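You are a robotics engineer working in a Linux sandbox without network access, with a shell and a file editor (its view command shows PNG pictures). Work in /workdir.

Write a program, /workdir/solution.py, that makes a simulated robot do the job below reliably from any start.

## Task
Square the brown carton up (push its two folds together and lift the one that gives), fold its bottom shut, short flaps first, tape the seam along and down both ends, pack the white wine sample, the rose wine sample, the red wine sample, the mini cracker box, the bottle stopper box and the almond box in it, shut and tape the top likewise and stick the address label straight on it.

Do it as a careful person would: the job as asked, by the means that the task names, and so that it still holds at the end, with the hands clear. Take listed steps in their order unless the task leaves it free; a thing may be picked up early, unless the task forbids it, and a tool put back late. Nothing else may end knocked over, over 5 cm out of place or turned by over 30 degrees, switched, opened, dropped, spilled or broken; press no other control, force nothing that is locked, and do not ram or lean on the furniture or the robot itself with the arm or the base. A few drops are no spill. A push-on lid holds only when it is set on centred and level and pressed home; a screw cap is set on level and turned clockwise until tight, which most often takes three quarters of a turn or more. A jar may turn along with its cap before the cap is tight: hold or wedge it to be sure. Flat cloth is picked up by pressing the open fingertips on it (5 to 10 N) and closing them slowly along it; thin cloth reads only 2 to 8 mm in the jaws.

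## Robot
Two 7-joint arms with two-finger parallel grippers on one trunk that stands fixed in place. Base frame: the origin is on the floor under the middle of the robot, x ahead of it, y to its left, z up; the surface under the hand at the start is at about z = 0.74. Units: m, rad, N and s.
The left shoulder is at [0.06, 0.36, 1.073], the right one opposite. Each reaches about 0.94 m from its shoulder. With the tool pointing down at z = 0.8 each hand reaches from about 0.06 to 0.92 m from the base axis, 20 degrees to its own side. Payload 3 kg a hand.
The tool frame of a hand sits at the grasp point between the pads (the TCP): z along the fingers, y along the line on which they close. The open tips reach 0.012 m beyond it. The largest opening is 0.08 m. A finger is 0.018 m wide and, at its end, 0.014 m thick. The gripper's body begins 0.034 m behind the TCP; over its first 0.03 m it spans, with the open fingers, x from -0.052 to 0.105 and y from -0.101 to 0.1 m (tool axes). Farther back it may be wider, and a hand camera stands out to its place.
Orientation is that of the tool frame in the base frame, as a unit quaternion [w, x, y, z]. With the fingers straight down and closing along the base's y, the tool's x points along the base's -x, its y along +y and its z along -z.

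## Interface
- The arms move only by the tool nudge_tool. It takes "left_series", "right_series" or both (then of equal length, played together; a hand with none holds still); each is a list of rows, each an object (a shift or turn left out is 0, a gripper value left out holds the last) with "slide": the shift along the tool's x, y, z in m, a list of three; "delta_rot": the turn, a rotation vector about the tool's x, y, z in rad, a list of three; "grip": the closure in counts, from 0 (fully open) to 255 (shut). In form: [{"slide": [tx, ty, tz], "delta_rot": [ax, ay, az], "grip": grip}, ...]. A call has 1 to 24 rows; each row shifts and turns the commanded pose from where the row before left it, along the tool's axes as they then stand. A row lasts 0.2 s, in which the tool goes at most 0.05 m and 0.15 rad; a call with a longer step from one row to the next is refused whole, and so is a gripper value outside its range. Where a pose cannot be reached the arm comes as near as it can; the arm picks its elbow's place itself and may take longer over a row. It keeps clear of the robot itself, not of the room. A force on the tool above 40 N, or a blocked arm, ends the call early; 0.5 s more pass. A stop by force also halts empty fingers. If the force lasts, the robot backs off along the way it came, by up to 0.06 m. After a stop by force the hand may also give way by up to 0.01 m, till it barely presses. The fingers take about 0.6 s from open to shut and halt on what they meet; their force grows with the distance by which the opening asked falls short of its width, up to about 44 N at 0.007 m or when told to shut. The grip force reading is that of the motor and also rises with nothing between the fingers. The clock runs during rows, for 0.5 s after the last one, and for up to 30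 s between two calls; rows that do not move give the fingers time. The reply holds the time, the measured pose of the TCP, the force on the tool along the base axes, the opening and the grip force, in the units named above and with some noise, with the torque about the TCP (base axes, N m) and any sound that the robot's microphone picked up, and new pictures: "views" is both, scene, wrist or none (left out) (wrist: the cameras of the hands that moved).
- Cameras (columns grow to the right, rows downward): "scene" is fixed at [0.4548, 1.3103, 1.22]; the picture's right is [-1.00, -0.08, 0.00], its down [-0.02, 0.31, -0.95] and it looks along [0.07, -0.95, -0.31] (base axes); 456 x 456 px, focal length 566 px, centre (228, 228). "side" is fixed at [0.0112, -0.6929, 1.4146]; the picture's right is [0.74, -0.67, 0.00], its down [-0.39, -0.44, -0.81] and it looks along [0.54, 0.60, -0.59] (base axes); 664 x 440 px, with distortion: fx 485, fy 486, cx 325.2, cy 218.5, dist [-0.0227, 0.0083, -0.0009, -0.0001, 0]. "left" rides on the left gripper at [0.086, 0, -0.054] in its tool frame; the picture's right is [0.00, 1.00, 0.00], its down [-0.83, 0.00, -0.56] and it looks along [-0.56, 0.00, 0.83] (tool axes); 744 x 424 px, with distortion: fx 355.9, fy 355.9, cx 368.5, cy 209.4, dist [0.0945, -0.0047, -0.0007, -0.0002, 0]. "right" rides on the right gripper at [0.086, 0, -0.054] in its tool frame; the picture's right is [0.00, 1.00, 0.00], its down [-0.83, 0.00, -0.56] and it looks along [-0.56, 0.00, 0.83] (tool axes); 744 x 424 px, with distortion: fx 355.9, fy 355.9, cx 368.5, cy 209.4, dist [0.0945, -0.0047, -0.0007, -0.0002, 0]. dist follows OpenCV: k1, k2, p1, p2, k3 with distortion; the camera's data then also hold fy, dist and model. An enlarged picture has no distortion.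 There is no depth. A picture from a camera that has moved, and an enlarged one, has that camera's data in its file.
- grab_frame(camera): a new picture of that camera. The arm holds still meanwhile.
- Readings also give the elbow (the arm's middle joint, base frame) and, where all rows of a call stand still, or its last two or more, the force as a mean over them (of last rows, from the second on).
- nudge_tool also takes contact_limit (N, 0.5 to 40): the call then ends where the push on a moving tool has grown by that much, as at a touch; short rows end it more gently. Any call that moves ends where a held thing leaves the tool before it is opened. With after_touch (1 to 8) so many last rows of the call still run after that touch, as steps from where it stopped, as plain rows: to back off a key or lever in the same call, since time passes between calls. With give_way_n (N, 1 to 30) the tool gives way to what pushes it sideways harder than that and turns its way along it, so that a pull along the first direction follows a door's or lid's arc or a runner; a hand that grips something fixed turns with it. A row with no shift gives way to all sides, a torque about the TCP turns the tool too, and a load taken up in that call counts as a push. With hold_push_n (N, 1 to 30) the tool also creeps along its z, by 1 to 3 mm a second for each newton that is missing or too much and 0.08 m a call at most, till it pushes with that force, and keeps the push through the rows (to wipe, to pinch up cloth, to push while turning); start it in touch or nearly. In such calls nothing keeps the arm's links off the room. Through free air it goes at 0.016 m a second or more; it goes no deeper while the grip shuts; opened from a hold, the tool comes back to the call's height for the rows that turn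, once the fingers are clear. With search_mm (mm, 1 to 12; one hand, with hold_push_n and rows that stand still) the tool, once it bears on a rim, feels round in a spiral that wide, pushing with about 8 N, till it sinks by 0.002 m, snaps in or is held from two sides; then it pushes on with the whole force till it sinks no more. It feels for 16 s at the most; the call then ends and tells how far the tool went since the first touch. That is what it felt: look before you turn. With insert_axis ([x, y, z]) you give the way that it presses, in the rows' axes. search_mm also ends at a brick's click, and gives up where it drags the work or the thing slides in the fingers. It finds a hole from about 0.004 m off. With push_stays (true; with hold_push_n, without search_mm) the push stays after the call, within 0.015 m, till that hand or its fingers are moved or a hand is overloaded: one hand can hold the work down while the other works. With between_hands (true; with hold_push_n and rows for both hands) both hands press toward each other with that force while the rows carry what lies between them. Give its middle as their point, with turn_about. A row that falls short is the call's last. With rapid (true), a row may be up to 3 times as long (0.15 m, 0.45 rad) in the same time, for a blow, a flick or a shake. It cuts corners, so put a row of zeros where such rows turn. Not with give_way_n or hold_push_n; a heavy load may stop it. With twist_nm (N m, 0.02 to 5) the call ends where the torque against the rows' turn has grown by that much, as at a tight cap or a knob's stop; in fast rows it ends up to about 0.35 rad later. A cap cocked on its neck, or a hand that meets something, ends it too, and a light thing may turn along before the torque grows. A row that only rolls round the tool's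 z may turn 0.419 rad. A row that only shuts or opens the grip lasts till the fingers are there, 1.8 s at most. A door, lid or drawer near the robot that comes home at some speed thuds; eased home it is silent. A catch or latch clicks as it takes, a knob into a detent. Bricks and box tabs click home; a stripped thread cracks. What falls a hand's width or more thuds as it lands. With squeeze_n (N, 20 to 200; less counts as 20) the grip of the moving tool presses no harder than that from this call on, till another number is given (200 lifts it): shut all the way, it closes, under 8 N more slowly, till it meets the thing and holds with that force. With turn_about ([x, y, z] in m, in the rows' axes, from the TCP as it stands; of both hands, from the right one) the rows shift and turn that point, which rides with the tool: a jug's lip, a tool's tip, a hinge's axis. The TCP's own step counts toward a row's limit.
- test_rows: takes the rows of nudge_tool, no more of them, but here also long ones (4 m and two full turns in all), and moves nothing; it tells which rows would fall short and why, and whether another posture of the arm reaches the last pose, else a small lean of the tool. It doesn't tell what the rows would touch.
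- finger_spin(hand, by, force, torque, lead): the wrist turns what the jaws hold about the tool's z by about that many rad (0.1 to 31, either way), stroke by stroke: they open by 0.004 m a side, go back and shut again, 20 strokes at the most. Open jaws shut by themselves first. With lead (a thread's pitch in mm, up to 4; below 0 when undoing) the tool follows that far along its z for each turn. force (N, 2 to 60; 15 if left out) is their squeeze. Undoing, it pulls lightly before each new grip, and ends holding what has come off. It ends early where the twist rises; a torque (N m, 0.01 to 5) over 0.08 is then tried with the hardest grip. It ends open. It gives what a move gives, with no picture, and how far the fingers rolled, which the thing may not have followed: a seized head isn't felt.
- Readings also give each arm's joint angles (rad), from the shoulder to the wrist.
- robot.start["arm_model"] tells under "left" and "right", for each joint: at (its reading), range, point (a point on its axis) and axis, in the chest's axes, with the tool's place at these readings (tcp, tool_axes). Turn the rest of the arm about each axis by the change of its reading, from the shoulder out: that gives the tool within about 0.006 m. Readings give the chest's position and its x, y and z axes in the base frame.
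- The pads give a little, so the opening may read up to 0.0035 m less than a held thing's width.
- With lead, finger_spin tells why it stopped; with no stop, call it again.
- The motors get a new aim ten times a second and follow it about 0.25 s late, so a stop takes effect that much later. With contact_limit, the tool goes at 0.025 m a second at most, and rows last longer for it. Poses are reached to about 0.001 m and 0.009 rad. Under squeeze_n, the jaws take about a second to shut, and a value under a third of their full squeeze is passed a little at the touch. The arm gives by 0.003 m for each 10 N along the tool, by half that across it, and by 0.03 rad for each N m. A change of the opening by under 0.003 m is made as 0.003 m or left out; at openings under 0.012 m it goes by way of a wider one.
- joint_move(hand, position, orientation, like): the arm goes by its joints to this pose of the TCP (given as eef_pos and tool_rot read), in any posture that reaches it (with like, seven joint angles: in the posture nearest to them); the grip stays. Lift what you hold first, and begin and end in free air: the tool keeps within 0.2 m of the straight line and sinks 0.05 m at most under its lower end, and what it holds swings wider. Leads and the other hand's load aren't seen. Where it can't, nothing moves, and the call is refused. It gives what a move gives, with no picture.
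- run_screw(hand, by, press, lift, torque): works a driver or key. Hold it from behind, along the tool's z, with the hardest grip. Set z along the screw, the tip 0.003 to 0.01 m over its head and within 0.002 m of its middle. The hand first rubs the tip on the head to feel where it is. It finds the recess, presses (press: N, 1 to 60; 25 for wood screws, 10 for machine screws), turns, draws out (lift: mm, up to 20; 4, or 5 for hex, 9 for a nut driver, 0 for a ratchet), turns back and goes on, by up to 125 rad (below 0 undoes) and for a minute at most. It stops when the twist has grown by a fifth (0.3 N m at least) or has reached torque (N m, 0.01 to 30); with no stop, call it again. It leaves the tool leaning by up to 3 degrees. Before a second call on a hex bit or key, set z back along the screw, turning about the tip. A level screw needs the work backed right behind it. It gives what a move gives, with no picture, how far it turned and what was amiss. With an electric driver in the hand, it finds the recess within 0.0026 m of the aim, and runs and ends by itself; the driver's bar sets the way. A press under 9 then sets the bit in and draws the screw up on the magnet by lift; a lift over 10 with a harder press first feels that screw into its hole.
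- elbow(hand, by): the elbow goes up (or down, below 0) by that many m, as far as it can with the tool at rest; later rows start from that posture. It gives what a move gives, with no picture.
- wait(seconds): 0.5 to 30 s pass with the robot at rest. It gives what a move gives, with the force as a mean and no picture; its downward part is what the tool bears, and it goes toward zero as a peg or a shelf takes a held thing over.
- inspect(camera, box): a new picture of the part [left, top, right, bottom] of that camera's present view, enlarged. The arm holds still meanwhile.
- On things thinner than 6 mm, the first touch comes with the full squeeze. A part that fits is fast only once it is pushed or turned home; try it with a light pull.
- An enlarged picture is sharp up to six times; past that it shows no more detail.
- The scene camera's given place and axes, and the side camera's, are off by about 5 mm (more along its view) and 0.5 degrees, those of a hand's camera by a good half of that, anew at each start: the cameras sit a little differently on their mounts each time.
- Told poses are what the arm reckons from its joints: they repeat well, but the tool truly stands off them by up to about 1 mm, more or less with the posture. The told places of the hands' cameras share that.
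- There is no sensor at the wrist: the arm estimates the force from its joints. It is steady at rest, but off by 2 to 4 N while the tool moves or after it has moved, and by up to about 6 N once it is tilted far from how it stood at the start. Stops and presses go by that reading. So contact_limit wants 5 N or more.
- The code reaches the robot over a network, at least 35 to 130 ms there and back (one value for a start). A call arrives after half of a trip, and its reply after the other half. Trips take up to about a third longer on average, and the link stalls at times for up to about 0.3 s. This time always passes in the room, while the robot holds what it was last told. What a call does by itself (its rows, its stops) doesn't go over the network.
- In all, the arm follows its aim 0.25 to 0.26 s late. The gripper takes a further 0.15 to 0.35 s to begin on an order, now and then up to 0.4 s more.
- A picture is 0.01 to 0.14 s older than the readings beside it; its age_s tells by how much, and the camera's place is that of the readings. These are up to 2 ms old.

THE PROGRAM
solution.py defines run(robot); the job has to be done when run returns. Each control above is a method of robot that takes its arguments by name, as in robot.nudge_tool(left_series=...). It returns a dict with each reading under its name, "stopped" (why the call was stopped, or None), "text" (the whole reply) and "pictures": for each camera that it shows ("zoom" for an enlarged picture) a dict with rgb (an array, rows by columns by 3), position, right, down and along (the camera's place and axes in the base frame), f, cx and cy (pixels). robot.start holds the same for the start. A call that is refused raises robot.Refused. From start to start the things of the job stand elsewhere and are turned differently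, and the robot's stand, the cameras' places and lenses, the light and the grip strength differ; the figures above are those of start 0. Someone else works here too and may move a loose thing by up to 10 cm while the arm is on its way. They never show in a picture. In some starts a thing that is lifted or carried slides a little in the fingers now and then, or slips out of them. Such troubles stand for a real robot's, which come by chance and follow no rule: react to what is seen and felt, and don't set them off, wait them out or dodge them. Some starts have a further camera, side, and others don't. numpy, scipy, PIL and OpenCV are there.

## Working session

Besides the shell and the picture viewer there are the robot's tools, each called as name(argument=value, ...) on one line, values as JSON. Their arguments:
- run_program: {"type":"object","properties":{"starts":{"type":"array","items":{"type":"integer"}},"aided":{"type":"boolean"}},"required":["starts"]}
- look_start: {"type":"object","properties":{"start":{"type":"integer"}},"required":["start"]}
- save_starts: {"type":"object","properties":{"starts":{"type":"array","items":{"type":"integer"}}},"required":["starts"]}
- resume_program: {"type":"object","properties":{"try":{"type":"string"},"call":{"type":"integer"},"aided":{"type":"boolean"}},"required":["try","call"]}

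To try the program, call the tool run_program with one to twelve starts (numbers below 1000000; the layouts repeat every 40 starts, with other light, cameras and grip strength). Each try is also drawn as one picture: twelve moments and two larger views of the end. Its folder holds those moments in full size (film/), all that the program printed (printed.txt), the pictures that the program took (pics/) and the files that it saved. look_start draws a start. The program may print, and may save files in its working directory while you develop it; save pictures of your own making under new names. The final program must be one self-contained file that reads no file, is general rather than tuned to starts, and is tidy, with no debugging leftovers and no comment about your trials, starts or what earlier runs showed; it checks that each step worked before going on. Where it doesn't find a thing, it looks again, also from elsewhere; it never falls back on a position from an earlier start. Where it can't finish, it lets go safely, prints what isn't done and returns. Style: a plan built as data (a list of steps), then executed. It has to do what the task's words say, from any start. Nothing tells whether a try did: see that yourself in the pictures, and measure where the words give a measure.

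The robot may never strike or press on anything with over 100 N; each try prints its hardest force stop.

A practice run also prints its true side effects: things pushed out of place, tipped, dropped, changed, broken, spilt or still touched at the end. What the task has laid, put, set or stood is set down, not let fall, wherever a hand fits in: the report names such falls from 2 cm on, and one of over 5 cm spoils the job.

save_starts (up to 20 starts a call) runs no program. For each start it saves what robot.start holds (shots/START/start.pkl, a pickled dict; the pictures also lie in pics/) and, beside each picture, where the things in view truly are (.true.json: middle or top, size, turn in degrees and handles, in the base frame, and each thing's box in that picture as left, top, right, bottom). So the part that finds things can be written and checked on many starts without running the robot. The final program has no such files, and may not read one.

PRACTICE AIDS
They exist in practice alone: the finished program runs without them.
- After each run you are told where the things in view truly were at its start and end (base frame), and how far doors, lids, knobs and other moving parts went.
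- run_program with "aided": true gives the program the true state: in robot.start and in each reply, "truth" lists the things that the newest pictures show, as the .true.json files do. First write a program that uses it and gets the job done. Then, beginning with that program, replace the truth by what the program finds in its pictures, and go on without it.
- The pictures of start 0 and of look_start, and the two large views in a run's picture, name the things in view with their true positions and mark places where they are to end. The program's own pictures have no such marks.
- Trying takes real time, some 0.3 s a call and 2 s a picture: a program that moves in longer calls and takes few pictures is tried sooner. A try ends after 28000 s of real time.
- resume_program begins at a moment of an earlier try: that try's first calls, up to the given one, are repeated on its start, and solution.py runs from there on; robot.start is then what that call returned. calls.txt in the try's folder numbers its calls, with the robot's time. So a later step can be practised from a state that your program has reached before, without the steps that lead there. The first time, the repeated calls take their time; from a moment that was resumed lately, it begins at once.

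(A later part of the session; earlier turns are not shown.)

```bash
cd /workdir; cat src/g_carry.py src/j_tape.py src/k_pack.py src/m_layout.py
```

```text
# ---------------------------------------------------------------- taking things and setting them down

@dataclass(frozen=True)
class Hold:
    """How a hand takes a thing across its width: at which end the camera is, how far off its grip, how tilted."""
    hand: str
    end: int
    offset: float
    pitch: float = 0
    roll: float = 0
    margin: float = 0.011

    def pose(self, place):
        rotation = turn(place.across, self.pitch) @ turn(place.along, self.roll) @ aimed(-UP, self.end * place.along)
        deeper = 0.01 * max(abs(sin(self.pitch)), abs(sin(self.roll)))
        return place.outer(place.shape.grip - (self.end * self.offset, 0, deeper)), rotation

    def opening(self, place):
        return place.shape.width + 2 * self.margin

    def way(self, place):
        """Four poses that lead from free air down to the thing."""
        pose = self.pose(place)
        return [*rising(self.hand, pose, FREE)[::-1], moved(pose, 0.05 * UP), pose]

    def onward(self, place, goal):
        """The poses that take the thing on to a goal, if there is one, turning the way round that the wrist can."""
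        def wound(pose):
            easy = bearing(pose[0] - SHOULDER[self.hand]) + 135 * SIDE[self.hand]
            return easy + wrap(bearing(pose[1][:, 0]) - easy)

        if goal is None:
            return []
        first = moved(self.pose(place), 0.045 * UP)
        if goal[1][2, 2] > -0.3:
            ahead = turn(UP, np.clip(wrap(place.yaw), -25, 25) - place.yaw) @ first[1]
            return self.onward(place, (first[0], ahead)) + [goal]
        yaw = wound(goal) - wound(first)
        unwound = goal[0], turn(UP, -yaw) @ goal[1]
        return [(p, turn(UP, share * yaw) @ rotation) for share in np.linspace(0, 1, 4)
                for p, rotation in [between(first, unwound, share)]]

    def suits(self, rig, place, others, goal=None):
        balls = hand_balls(self.opening(place), *self.way(place))
        return ((balls[:, 2] - balls[:, 3]).min() > TABLE + 0.003 and room(balls, [place]) > 0
                and room(balls, others) > (0.001 if place.shape in SHAPES[GUN] else 0.003)
                and rig.comfort(self.hand, self.way(place) + self.onward(place, goal)) > 0.1)


GUN_HOLD = Hold(RIGHT, -1, 0, margin=0.014)
PACKING_HOLDS = [Hold(LEFT, end, offset, margin=margin) for margin in (0.011, 0.007) for offset in (0.005, 0.018)
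                 for end in (-1, 1)]
MOVING_HOLDS = sorted((Hold(hand, end, offset, pitch, roll, margin) for hand in HANDS for end in (-1, 1)
                       for offset in (0, 0.018, -0.018) for pitch in (0, 15, -15, 30, -30, 45, -45)
                       for roll in (0, 15, -15, 27, -27) for margin in (0.011, 0.007)),
                      key=lambda hold: abs(hold.pitch) + 2 * abs(hold.roll) + 600 * abs(hold.offset) - 5000 * hold.margin
                      + 200 * (hold.hand == RIGHT))
GUN_HOLDS = [GUN_HOLD, *sorted((hold for hold in MOVING_HOLDS if not hold.offset), key=lambda hold: hold.hand == LEFT)]


def first_hold(job, name, holds, goal=None):
    place, others = job.eyes.places[name], job.eyes.others(name)
    return next((hold for hold in holds if hold.suits(job.rig, place, others, goal)), None)


def approach(job, hold, place, goal):
    """Brings an open hand over a thing, in a posture from which it can carry the thing to a goal."""
    rig, way = job.rig, hold.way(place)
    if np.linalg.norm(rig.aim[OTHER[hold.hand]][0] - way[0][0]) < 0.4:
        rig.rest(OTHER[hold.hand])
    rig.rise(hold.hand, FREE)
    rig.grip({hold.hand: hold.opening(place)})
    rig.swing(hold.hand, *way, *hold.onward(place, goal))
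    rig.move(hold.hand, way[1])


def grip_lightly(rig, hand, width):
    """Closes the jaws in short strokes, each ending a little narrower, till they just bear on a frail thing."""
    rig.grip({hand: width + 0.006}, squeeze=200)
    for gap in (0.0015, 0, -0.0006, -0.0009):
        rig.grip({hand: width + gap + 0.004})
        rig.grip({hand: width + gap})
        if rig.reading[hand + "_gripper_force"] > 1.4:
            return


def take(job, name, holds, goal):
    """Grips a thing with the first of some holds that suits, and tells which; None if none does."""
    rig, eyes = job.rig, job.eyes
    for _ in range(5):
        seen, hold = eyes.places[name], first_hold(job, name, holds, goal)
        if not hold or seen.shape in (GUN_ON_ROLLER, GUN_ON_ROLL):
            return None
        hand = hold.hand
        log('   ', name, *vars(hold).values())  # dev
        approach(job, hold, seen, goal)
        view = eyes.view(hand)
        rig.move(hand, hold.way(seen)[2])
        place = eyes.locate(name, view, eyes.view(hand))
        place.yaw = seen.yaw + wrap(place.yaw - seen.yaw, place.shape.yaws.stop)
        if place.shape is not seen.shape or np.linalg.norm(place.middle - seen.middle) > 0.01 or abs(place.yaw - seen.yaw) > 10:
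            continue
        if rig.aim[hand][0][2] > FREE:
            approach(job, hold, place, goal)
        *_, near, grasp = hold.way(place)
        rig.move(hand, near, moved(grasp, 0.03 * UP), pace=0.01)
        if rig.move(hand, grasp, pace=0.004, touch=8):
            continue
        if name == FRAIL:
            grip_lightly(rig, hand, place.shape.width)
        else:
            rig.grip({hand: 0}, squeeze=200 if name == GUN else 20)
        if name == FRAIL: log('    frail', rig.width(hand), rig.reading[hand + "_gripper_force"])  # dev
        if rig.holds(hand, place.shape.width):
            job.held = name, hold
            return hold
        rig.grip({hand: hold.opening(place)})
    raise Trouble(f"the {name} was not caught")


def low_way(job, poses):
    """A way for the hand that holds something, lifted just clear of all things, so that its load cannot fall far."""
    name, hold = job.held
    place, others = job.eyes.places[name], job.eyes.others(name)
    p, rotation = hold.pose(place)
    load = np.vstack([HAND_BALLS, finger_balls(place.shape.width), carried(place_balls(place), (-p @ rotation, rotation.T))])
    way, lifts = poses[:1] + in_steps(poses, 0.02, 0.12), []
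    for pose in way:
        balls = carried(load, pose)
        least = max(0, TABLE + 0.045 - (balls[:, 2] - balls[:, 3]).min())
        lifts.append(next(lift for lift in least + np.arange(0, 1, 0.01) if room(balls + (0, 0, lift, 0), others) > 0.012))
    steps = np.abs(np.arange(len(way)) - np.arange(len(way))[:, None])
    return [moved(pose, lift * UP) for pose, lift in zip(way, (lifts - 0.05 * np.maximum(0, steps - 1)).max(1))]


def carry(job, *poses):
    """Takes what a hand holds through some poses, or over them where things are in the way."""
    hand = job.held[1].hand
    job.rig.move(hand, *low_way(job, [job.rig.aim[hand], *poses]), gently=True, pace=0.028)


def set_down(job, place, pose):
    """Lowers what a hand holds to a pose till it is felt to stand, and lets go of it."""
    rig, (name, hold) = job.rig, job.held
    rig.move(hold.hand, moved(pose, 0.02 * UP), gently=True)
    rig.move(hold.hand, moved(pose, -0.003 * UP * (name != FRAIL)), pace=0.002, touch=6)
    rig.grip({hold.hand: hold.opening(place)})
    job.eyes.places[name], job.held = place, None
    rig.rise(hold.hand, FREE)


def put_at(job, place):
    """Carries what a hand holds to a place and sets it down there."""
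    hold = replace(job.held[1], roll=0)
    carry(job, *hold.onward(place, job.rig.aim[hold.hand])[::-1])
    set_down(job, place, hold.pose(place))


# ---------------------------------------------------------------- taping
# The right hand holds the gun upright from the side and draws it from the far end toward the robot.

WALL = CORNER + ROLLER_RADIUS
GUN_BALLS = np.array([(*IN_HAND @ (vec(x, y, 0.029) - GRIP), radius) for x, y, radius in
                      ((0.036, 0.009, 0.058), (0.125, -0.036, 0.036), (-0.14, -0.018, 0.02))])


def roller_pose(box, along, up, lean, aside=0.0):
    """The hand's pose with the roller's middle at a place of the box, the handle leaning toward the robot."""
    rotation = aimed(box.across, UP * cos(lean) - box.along * sin(lean))
    return box.at(along, -aside, up) - rotation @ IN_HAND @ (ROLLER - GRIP), rotation


def ready_pose(box):
    return roller_pose(box, WALL + 0.03, -0.04, 0, 0.15)


def leaving_pose(box):
    return roller_pose(box, -WALL - 0.04, -0.04, 30, 0.15)


def taping_stage(box):
    way = [roller_pose(box, *stop) for stop in ((WALL + 0.025, -0.055, 0), (WALL, 0.002, -10), (0.03, 0.01, 8),
                                                (-CORNER, 0.01, 48), (-WALL, -0.057, 55), (-WALL - 0.025, -0.057, 37))]
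    return Stage([(RIGHT, 0.022, [ready_pose(box), *way, leaving_pose(box)])], [carried(GUN_BALLS, ready_pose(box), *way)])


def tip_gun_over(job):
    """Pushes a gun that stands on its edge over onto its underside."""
    rig, gun = job.rig, job.eyes.places[GUN]
    way = gun.across * (1 if gun.shape is GUN_ON_ROLLER else -1)
    top = at_height(gun.outer(np.mean(gun.shape.blocks[1], 0)), TABLE + 0.1)
    hand = min(HANDS, key=lambda hand: stretch(hand, top))
    first, last = ((top + reach * way, aimed(-UP, -AHEAD)) for reach in (-0.055, 0.035))
    rig.rest(OTHER[hand])
    rig.rise(hand, FREE)
    rig.grip({hand: 0})
    rig.swing(hand, *rising(hand, first, FREE)[::-1], first, last)
    rig.move(hand, moved(first, 0.08 * UP), first, pace=0.02)
    rig.move(hand, last, pace=0.005, touch=10)
    rig.rise(hand, FREE)
    job.eyes.locate(GUN)


def turn_gun(job):
    """For a gun taken upside down: the left hand holds it by the handle's end and turns it round."""
    rig, gun = job.rig, job.eyes.places[GUN]
    carry(job, *GUN_HOLD.onward(gun, (vec(0.47, min(-0.1, job.box.middle[1] - 0.24), 0.98), aimed(ACROSS, UP))))
    side = rig.aim[RIGHT][0], aimed(ACROSS, UP)
    turning = [(side[0] + 0.014 * ACROSS + 0.1 * UP, aimed(-UP, heading(yaw))) for yaw in (90, 45, 0, -45, -90)]
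    rig.grip({LEFT: 0.05})
    rig.swing(LEFT, moved(turning[0], 0.06 * UP + 0.15 * ACROSS), *turning)
    rig.move(LEFT, moved(turning[0], 0.06 * UP))
    rig.move(LEFT, turning[0], pace=0.01)
    rig.grip({LEFT: 0}, squeeze=200)
    try:
        if not rig.holds(LEFT, 0.022):
            raise Trouble("the left hand missed the tape gun")
        rig.grip({RIGHT: 0.05})
        rig.move(RIGHT, moved(side, -0.1 * ACROSS), pace=0.02)
        rig.move(LEFT, *turning[1:], gently=True)
        rig.move(RIGHT, side, pace=0.01)
        rig.grip({RIGHT: 0}, squeeze=200)
        gun.shape = FLAT_GUN
    finally:
        rig.grip({LEFT: OPEN})
    rig.shift(LEFT, 0.06 * UP, 0.25 * ACROSS)


def gun_suits(job, gun, *more):
    """Whether the right hand can take the gun from a place to the box, among the things on the table and some more."""
    return GUN_HOLD.suits(job.rig, gun, [*job.eyes.others(GUN), *more], ready_pose(job.spot))


def put_gun_away(job, coming):
    """Sees to it that the gun lies flat where it is easy to take, and out of the way of a coming stage."""
    busy = busy_room(coming(job))
    for _ in range(6):
        gun = job.eyes.places[GUN]
        if gun.shape in (GUN_ON_ROLLER, GUN_ON_ROLL):
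            tip_gun_over(job)
        elif gun.shape is FLAT_GUN and room(busy, [gun]) > 0.002 and gun_suits(job, gun, job.spot):
            return
        elif not move_thing(job, GUN, busy):
            break
    raise Trouble("the tape gun cannot be got at")


def press_flaps_shut(rig, box):
    shut = box.at(-0.02, 0, TIP - 0.004), aimed(-UP, -box.along)
    rig.grip({LEFT: OPEN})
    rig.swing(LEFT, moved(shut, 0.13 * UP + 0.12 * box.across), moved(shut, 0.1 * UP), shut)
    rig.move(LEFT, moved(shut, 0.1 * UP), moved(shut, 0.05 * UP))
    rig.move(LEFT, shut, pace=0.005, pressing=True)


def steady_box(rig, box):
    """Takes the left hand off the seam, and has it hold the box by its left flap."""
    rotation = leaning(box.across, 40, box.across)
    steady = box.at(-0.02, 0.055, 0.003) - TIP * rotation[:, 2], rotation
    rig.shift(LEFT, 0.04 * UP, pace=0.01)
    rig.shift(LEFT, 0.03 * UP + 0.05 * box.across - 0.03 * box.along)
    rig.move(LEFT, moved(steady, 0.04 * UP + 0.02 * box.across - 0.03 * box.along), moved(steady, 0.015 * UP))
    rig.move(LEFT, steady, pace=0.002, pressing=True)


def draw_tape(job):
    """Takes the gun, rolls its tape up the far end, along the seam and down the near end, and cuts it there."""
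    rig, eyes, box = job.rig, job.eyes, job.box

    def at(along, up, lean):
        p, rotation = roller_pose(box, along, up, lean)
        return p - slid * rotation[:, 0], rotation

    if not take(job, GUN, [GUN_HOLD], ready_pose(box)) or eyes.places[GUN].shape is not FLAT_GUN:
        raise Trouble("the tape gun does not lie ready")
    gripped = np.clip(eyes.handle(), (-0.02, -3), (-0.011, 3))
    press_flaps_shut(rig, box)
    carry(job, *GUN_HOLD.onward(eyes.places[GUN], ready_pose(box)))
    rig.move(RIGHT, roller_pose(box, WALL + 0.03, -0.04, 0), gently=True)
    slid, tipped = eyes.handle() - gripped
    if abs(slid) > 0.006 or abs(tipped) > 5:
        raise Trouble("the tape gun has slid in the hand")
    rig.move(RIGHT, at(WALL + 0.012, -0.055, 0), at(WALL - 0.004, -0.055, 0), at(WALL - 0.004, 0.002, -10),
             *(at(CORNER + 0.008 * cos(a), 0.002 + 0.009 * sin(a), -10) for a in span(0, 90, 15)),
             at(0.095, 0.0105, 0), pace=0.004, pressing=True)
    steady_box(rig, box)
    slid, _ = eyes.handle() - gripped
    rig.move(RIGHT, *(at(s, 0.01, np.interp(s, [-CORNER, 0.03, 0.095], [48, 8, 0])) for s in span(0.095, -CORNER, 0.01)),
             pace=0.02, pressing=True)
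    slid, _ = eyes.handle() - gripped
    rig.move(RIGHT, *(at(-CORNER - 0.008 * sin(a), 0.002 + 0.009 * cos(a), 48 + a / 13) for a in span(0, 90, 15)),
             at(-WALL + 0.004, -0.057, 55), pace=0.004, pressing=True)
    for first, last in ((55, 37), (37, 31)):
        rig.move(RIGHT, *(at(-WALL + 0.002, -0.057, lean) for lean in span(first, last, 2)), pace=0.008, pressing=True)
        if "snap" in rig.reading["text"]:
            break
    rig.move(RIGHT, at(-WALL - 0.025, -0.057, 40), pace=0.006)
    rig.move(RIGHT, at(-WALL - 0.04, -0.04, 30), leaving_pose(box), gently=True)


def is_taped(job):
    return min(job.eyes.box(HANDS, CREASED, SHUT)[1::2]) > 75 and job.eyes.tape()


def tape_seam(job, coming):
    """Tapes the box's upper seam, once more if the tape has a gap, and lays the gun clear of a coming stage."""
    for _ in range(3):
        if is_taped(job):
            tape_pictures(job.box)  # dev
            return
        put_gun_away(job, lambda job: taping_stage(job.box))
        centre_box(job)
        draw_tape(job)
        put_at(job, gun_parking(job, busy_room(coming(job))) or job.eyes.places[GUN])
        job.rig.shift(LEFT, 0.02 * UP + 0.01 * job.box.across, 0.12 * UP + 0.15 * job.box.across)
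        job.rig.move(LEFT, watch_pose(LEFT, job.box))
    raise Trouble("the seam is not taped")


# ---------------------------------------------------------------- shifting the box and turning it over

def wall_pose(hand, middle, across, roll, press):
    """An open hand with its fingertips on a long wall, at one side of a point in the box, rolled with the box."""
    outward = SIDE[hand] * across
    rotation = turn(across, roll) @ leaning(outward, 80, UP)
    return middle + outward * (WIDTH / 2 + 0.004 - press) - TIP * rotation[:, 2], rotation


def wall_poses(stops, press):
    return {hand: [wall_pose(hand, *stop, press) for stop in stops] for hand in HANDS}


def quarter_turns(box, spot):
    """Two quarter turns, each a list of (grip point, across, roll): onto the box's end, and on onto its bottom."""
    def stops(first, last, across, roll):
        return [(first, box.across, roll), (at_height(first, 0.99), box.across, roll),
                (at_height((first + last) / 2, 0.99), unit(box.across + across), roll + 45),
                (at_height(last, 0.99), across, roll + 90), (last, across, roll + 90)]

    level = TABLE + LENGTH / 2 + 0.062
    return (stops(box.at(-0.06, 0, -0.04), at_height(box.at(0.055), level), box.across, -30),
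            stops(at_height(box.at(0.009), level), at_height(spot.at(0.06), UPRIGHT - 0.015), spot.across, -90))


def turning_stage(box):
    first, second = quarter_turns(box, box)
    swept = carried(block_balls((-0.17, -0.09, -0.17), (0.17, 0.09, -0.15)), (box.middle, box.axes))
    return Stage([(hand, OPEN, way + wall_poses(second[-1:], -0.03)[hand])
                  for hand, way in wall_poses(first + second, 0).items()], [swept])


def come_to_walls(rig, stops):
    rig.grip({LEFT: OPEN, RIGHT: OPEN})
    for hand, way in wall_poses(stops, -0.03).items():
        rig.swing(hand, moved(way[0], (FREE - way[0][0][2]) * UP + 0.05 * SIDE[hand] * stops[0][1]), *way)


def leave_walls(rig, box):
    rig.follow({hand: [moved(rig.aim[hand], 0.04 * SIDE[hand] * box.across + 0.25 * UP)] for hand in HANDS})


def centre_box(job):
    """Slides the box back to its spot between both hands, if it has strayed."""
    rig, box, spot = job.rig, job.box, job.spot
    if np.linalg.norm((box.middle - spot.middle)[:2]) < 0.025 and abs(box.yaw - spot.yaw) < 7:
        return
    folds = job.eyes.box(HANDS, *FOLD_STATES)
    stops = [(at_height(place.at(0.06), box.middle[2] - 0.012), place.across, 0) for place in (job.box, spot)]
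    come_to_walls(rig, stops)
    rig.follow(wall_poses(stops[:1], -0.03))
    rig.follow(wall_poses(stops, 0.003), pace=0.004, swing=0.03, pressing=True)
    rig.follow(wall_poses(stops[1:], -0.03), pace=0.006)
    leave_walls(rig, spot)
    job.eyes.places["carton"] = box_at(spot.middle, spot.yaw, box.middle[2])
    job.eyes.box(HANDS, folds)


def turn_over(job):
    rig = job.rig
    if job.box.middle[2] == BOTTOM_UP:
        first, second = quarter_turns(job.box, job.spot)
        come_to_walls(rig, second if job.on_end else first + second)
        for stops in (first, second)[job.on_end:]:
            middle, across, roll = stops[-1]
            rig.follow(wall_poses(stops[:1], -0.03))
            rig.follow(wall_poses(stops[:1], 0.004), pace=0.004, pressing=True)
            rig.follow(wall_poses(stops[1:-1] + [(middle + 0.012 * UP, across, roll)], 0.004),
                       pace=0.02, swing=0.1, gently=True, pressing=True)
            rig.follow(wall_poses([(middle - 0.002 * UP, across, roll)], 0.004), pace=0.002, pressing=True)
            job.on_end = not job.on_end
            rig.follow(wall_poses(stops[-1:], -0.03), pace=0.006)
        job.eyes.places["carton"] = box_at(job.spot.middle, job.spot.yaw, UPRIGHT)
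        leave_walls(rig, job.spot)
    job.eyes.box(HANDS, STANDING)


# ---------------------------------------------------------------- packing

def inside_pose(box, along, z):
    """The left hand in the open box, which it fills from side to side; it leans to get nearer to an end."""
    lean = np.interp(along, [-0.0255, -0.013, 0.008, 0.0245], [-10, 0, 0, 10])
    return at_height(box.at(along, -0.0255), z), leaning(-box.along, lean, box.across)


def packing_goal(box):
    return inside_pose(box, 0, 0.82)


def shove(rig, box, item):
    """Pushes an item toward its end of the box with the back of a finger, unless something lies in the finger's way."""
    side = np.sign(item.along)
    rig.grip({LEFT: 0})
    rig.move(LEFT, inside_pose(box, -0.016 * side, 0.805), pace=0.02)
    if rig.move(LEFT, inside_pose(box, -0.016 * side, 0.787), inside_pose(box, 0, 0.779), pace=0.003, touch=8):
        return
    rig.grip({LEFT: 2 * (item.shove - 0.022)})
    rocking = (0.008, -0.008, 0.004) if item is ITEMS[1] else (0.008,)
    rig.move(LEFT, *(inside_pose(box, along * side, 0.779) for along in rocking), pace=0.004)
    rig.shift(LEFT, 0.03 * UP - 0.004 * side * box.along, pace=0.01)


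def put_in(job, item):
    rig, eyes = job.rig, job.eyes
    eyes.box([RIGHT], STANDING)
    box, width = job.box, rig.width(LEFT)
    carry(job, *job.held[1].onward(eyes.places[item.name], packing_goal(box)))
    rig.move(LEFT, inside_pose(box, 0, 0.88), gently=True, pace=0.02)
    if not rig.move(LEFT, inside_pose(box, item.along, item.height + 0.015), pace=0.004, touch=8):
        rig.move(LEFT, inside_pose(box, item.along, item.height), pace=0.002, touch=6)
    low = rig.aim[LEFT][0][2] < item.height + 0.012
    rig.grip({LEFT: width + 0.012})
    job.held = None
    rig.shift(LEFT, 0.025 * UP, pace=0.01)
    if item.shove and low:
        shove(rig, box, item)
    rig.move(LEFT, inside_pose(box, 0, 0.88), inside_pose(box, 0, 1.04), pace=0.03)


def is_packed(job, item):
    over = inside_pose(job.box, 0, 1.04)
    if sum(apart(job.rig.aim[LEFT], over)) > 0.05:
        job.rig.swing(LEFT, over)
    return job.eyes.in_box(job.eyes.view(LEFT), item.name)


def pack(job, item):
    centre_box(job)
    try:
        for _ in range(3):
            job.eyes.come_to_watch(job.box, RIGHT)
            fallen_in = covered(job.eyes.places[item.name].middle, job.box, -0.015)
            if fallen_in or take(job, item.name, PACKING_HOLDS, packing_goal(job.box)):
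                break
            clear_items(job, busy_room(box_work(job)), [item.name])
        else:
            raise Trouble(f"the {item.name} cannot be got at")
    except Unseen as unseen:
        print(f"{unseen} on the table; looking into the box")
    if job.held:
        put_in(job, item)
    if not is_packed(job, item):
        raise Trouble(f"the {item.name} is not in the box")
    del job.eyes.places[item.name]
    packed(item)  # dev


# ---------------------------------------------------------------- making room

def boxing_stage(spot):
    """All that is done to the standing box."""
    boxes = [box_at(spot.middle, spot.yaw, hinges) for hinges in (BOTTOM_UP, UPRIGHT)]
    stages = [*map(taping_stage, boxes), *map(folding_stage, boxes), turning_stage(boxes[0]), laying_stage(boxes[1])]
    return Stage([way for stage in stages for way in stage.ways], [load for stage in stages for load in stage.loads])


def box_work(job):
    return boxing_stage(job.spot)


def on_table(job, place, margin):
    return covered(place_balls(place)[:, :3], job.eyes.places["table"], -margin).all()


def best_place(job, places, stage_at, cost):
    """The place for a stage that best weighs the arms' comfort against what is in the way and a further cost."""
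    balls = stage_at(Place(TABLE * UP, 0, places[0].shape)).balls()
    costs = [job.crowding(carried(balls, (at_height(place.middle, 0), place.axes))) + cost(place) for place in places]
    best, least = None, 3.0
    for index in np.argsort(costs):
        needed = 0.25 - (least - costs[index]) / 2
        if needed > 0.24:
            break
        comfort = stage_at(places[index]).comfort(job.rig, max(needed, 0.03))
        if comfort > max(needed, 0.03):
            best, least = places[index], costs[index] + 2 * max(0, 0.25 - comfort)
    log('    best', best and (best.middle[:2], best.yaw), '%.2f' % least)  # dev
    if not best:
        raise Trouble("there is no room to work in")
    return best


def choose_places(job):
    """Chooses where the box will stand and where the flat carton is squared up."""
    blank, gun = job.eyes.places["carton"], job.eyes.places[GUN]
    fetching = hand_balls(0.05, *GUN_HOLD.way(gun))
    spots = [box_at(p, p[2], BOTTOM_UP) for p in grid(np.arange(0.47, 0.62, 0.02), np.arange(-0.1, 0.27, 0.02), range(-15, 16, 5))]
    job.spot = best_place(job, [spot for spot in spots if on_table(job, spot, 0.005)], boxing_stage,
                          lambda spot: abs(spot.middle[0] - 0.53) + 0.3 * abs(spot.middle[1] - 0.11) + 0.002 * abs(spot.yaw)
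                          + 0.3 * (room(fetching, [spot]) < 0))
    flats = [Place(at_height(p, TABLE), p[2], blank.shape)
             for p in grid(np.arange(0.5, 0.67, 0.02), np.arange(-0.1, 0.17, 0.02), range(-110, -59, 10))]
    job.flat = best_place(job, [flat for flat in flats if on_table(job, flat, 0.01)], squaring_stage,
                          lambda flat: 0.2 * np.linalg.norm(flat.middle - blank.middle) + 0.5 * abs(flat.middle[0] - 0.58)
                          + 0.3 * abs(flat.middle[1] - 0.02) + 0.001 * abs(flat.yaw + 90))


def busy_room(stage):
    """Balls for the room that a stage takes near the table."""
    balls = stage.balls()
    return balls[balls[:, 2] - balls[:, 3] < TABLE + 0.12]


def packable(job, place, others, holds=PACKING_HOLDS):
    return any(hold.suits(job.rig, place, others, packing_goal(job.spot)) for hold in holds)


def item_parking(job, name, hold, busy):
    """The nearest place that is out of the way and good for packing from; the right hand just passes an item on."""
    now, others = job.eyes.places[name], job.eyes.others(name)
    box = [box_at(job.spot.middle, job.spot.yaw, UPRIGHT)] * (hold.hand == LEFT)
    places = [Place(at_height(p, TABLE), p[2], now.shape)
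              for p in grid(np.arange(0.34, 0.85, 0.025), np.arange(-0.2, 0.75, 0.025), range(0, 360, 45))
              if max(stretch(LEFT, p), stretch(hold.hand, p)) < 0.78]
    places.sort(key=lambda place: np.linalg.norm(place.middle - now.middle) + 0.0005 * abs(wrap(place.yaw - now.yaw)))
    return next((place for gap in (0.035, 0.015) for place in places
                 if on_table(job, place, 0.025) and room(place_balls(place), others) > gap
                 and (hold.hand == RIGHT or room(busy, [place]) > 0.015)
                 and packable(job, place, others + box, PACKING_HOLDS[:2])
                 and hold.suits(job.rig, place, others, hold.pose(now))), None)


def gun_parking(job, busy, hold=GUN_HOLD):
    """The gun's own place, or the nearest to it that is out of the way."""
    home, now, others = job.gun_home, job.eyes.places[GUN], job.eyes.others(GUN)
    places = [Place(at_height(p, TABLE), p[2], now.shape)
              for p in grid(np.arange(0.38, 0.87, 0.02), np.arange(-0.7, -0.05, 0.02), range(-105, 106, 15))]
    places.sort(key=lambda place: np.linalg.norm(place.middle - home.middle) + 0.002 * abs(place.yaw))
    choices = [(Place(home.middle, home.yaw, now.shape), 0.003)] + [(place, 0.012) for place in places]
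    return next((place for place, gap in choices
                 if covered(place.outer(grid((-0.04, 0.15), (-0.06, 0.06), 0)), job.eyes.places["table"], -gap).all()
                 and room(place_balls(place), others) > gap and room(busy, [place]) > gap
                 and room(hand_balls(0.05, GUN_HOLD.pose(place)), others) > gap - 0.003 and gun_suits(job, place, job.spot)
                 and (hold is GUN_HOLD or hold.suits(job.rig, place, others, hold.pose(now)))), None)


def move_thing(job, name, busy):
    """Sets a thing down where it is out of the way and easy to take. Tells whether there was a way to try that."""
    def parking():
        return gun_parking(job, busy, level) if name == GUN else item_parking(job, name, level, busy)

    hold = first_hold(job, name, GUN_HOLDS if name == GUN else MOVING_HOLDS)
    level = hold and (replace(hold, roll=0) if hold.roll else hold)
    place = hold and parking()
    if place and take(job, name, [hold], level.pose(place)):
        if hold is GUN_HOLD and job.eyes.places[GUN].shape is UPTURNED_GUN:
            turn_gun(job)
        put_at(job, place if place.shape is job.eyes.places[name].shape else parking() or job.eyes.places[name])
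    return bool(place)


def clear_items(job, busy, names):
    """Moves those of some items that are in the way, or hard to take for packing, and any that hem them in."""
    places, box = job.eyes.places, box_at(job.spot.middle, job.spot.yaw, UPRIGHT)
    for _ in range(12):
        awkward = [name for name in names
                   if room(busy, [places[name]]) < 0.006 or not packable(job, places[name], job.eyes.others(name) + [box])]
        log('    awkward', awkward)  # dev
        if not awkward:
            return
        beside = [item.name for item in ITEMS if item.name in places and item.name not in awkward
                  and room(place_balls(places[item.name]), [places[name] for name in awkward]) < 0.03]
        if not any(move_thing(job, name, busy) for name in awkward + beside):
            break
    raise Trouble(f"the {awkward[0]} cannot be got at")


def make_room(job):
    """Moves the gun and the items out of the way of the work, and to where they can be taken later."""
    choose_places(job)
    dragging = list(map(place_balls, drag_way(job.box, job.flat, job.crowding)))
    squaring, boxing = squaring_stage(job.flat), boxing_stage(job.spot)
    coming = Stage(squaring.ways + boxing.ways, dragging + squaring.loads + boxing.loads)
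    clear_items(job, busy_room(coming), [item.name for item in ITEMS])
    put_gun_away(job, lambda job: coming)
```

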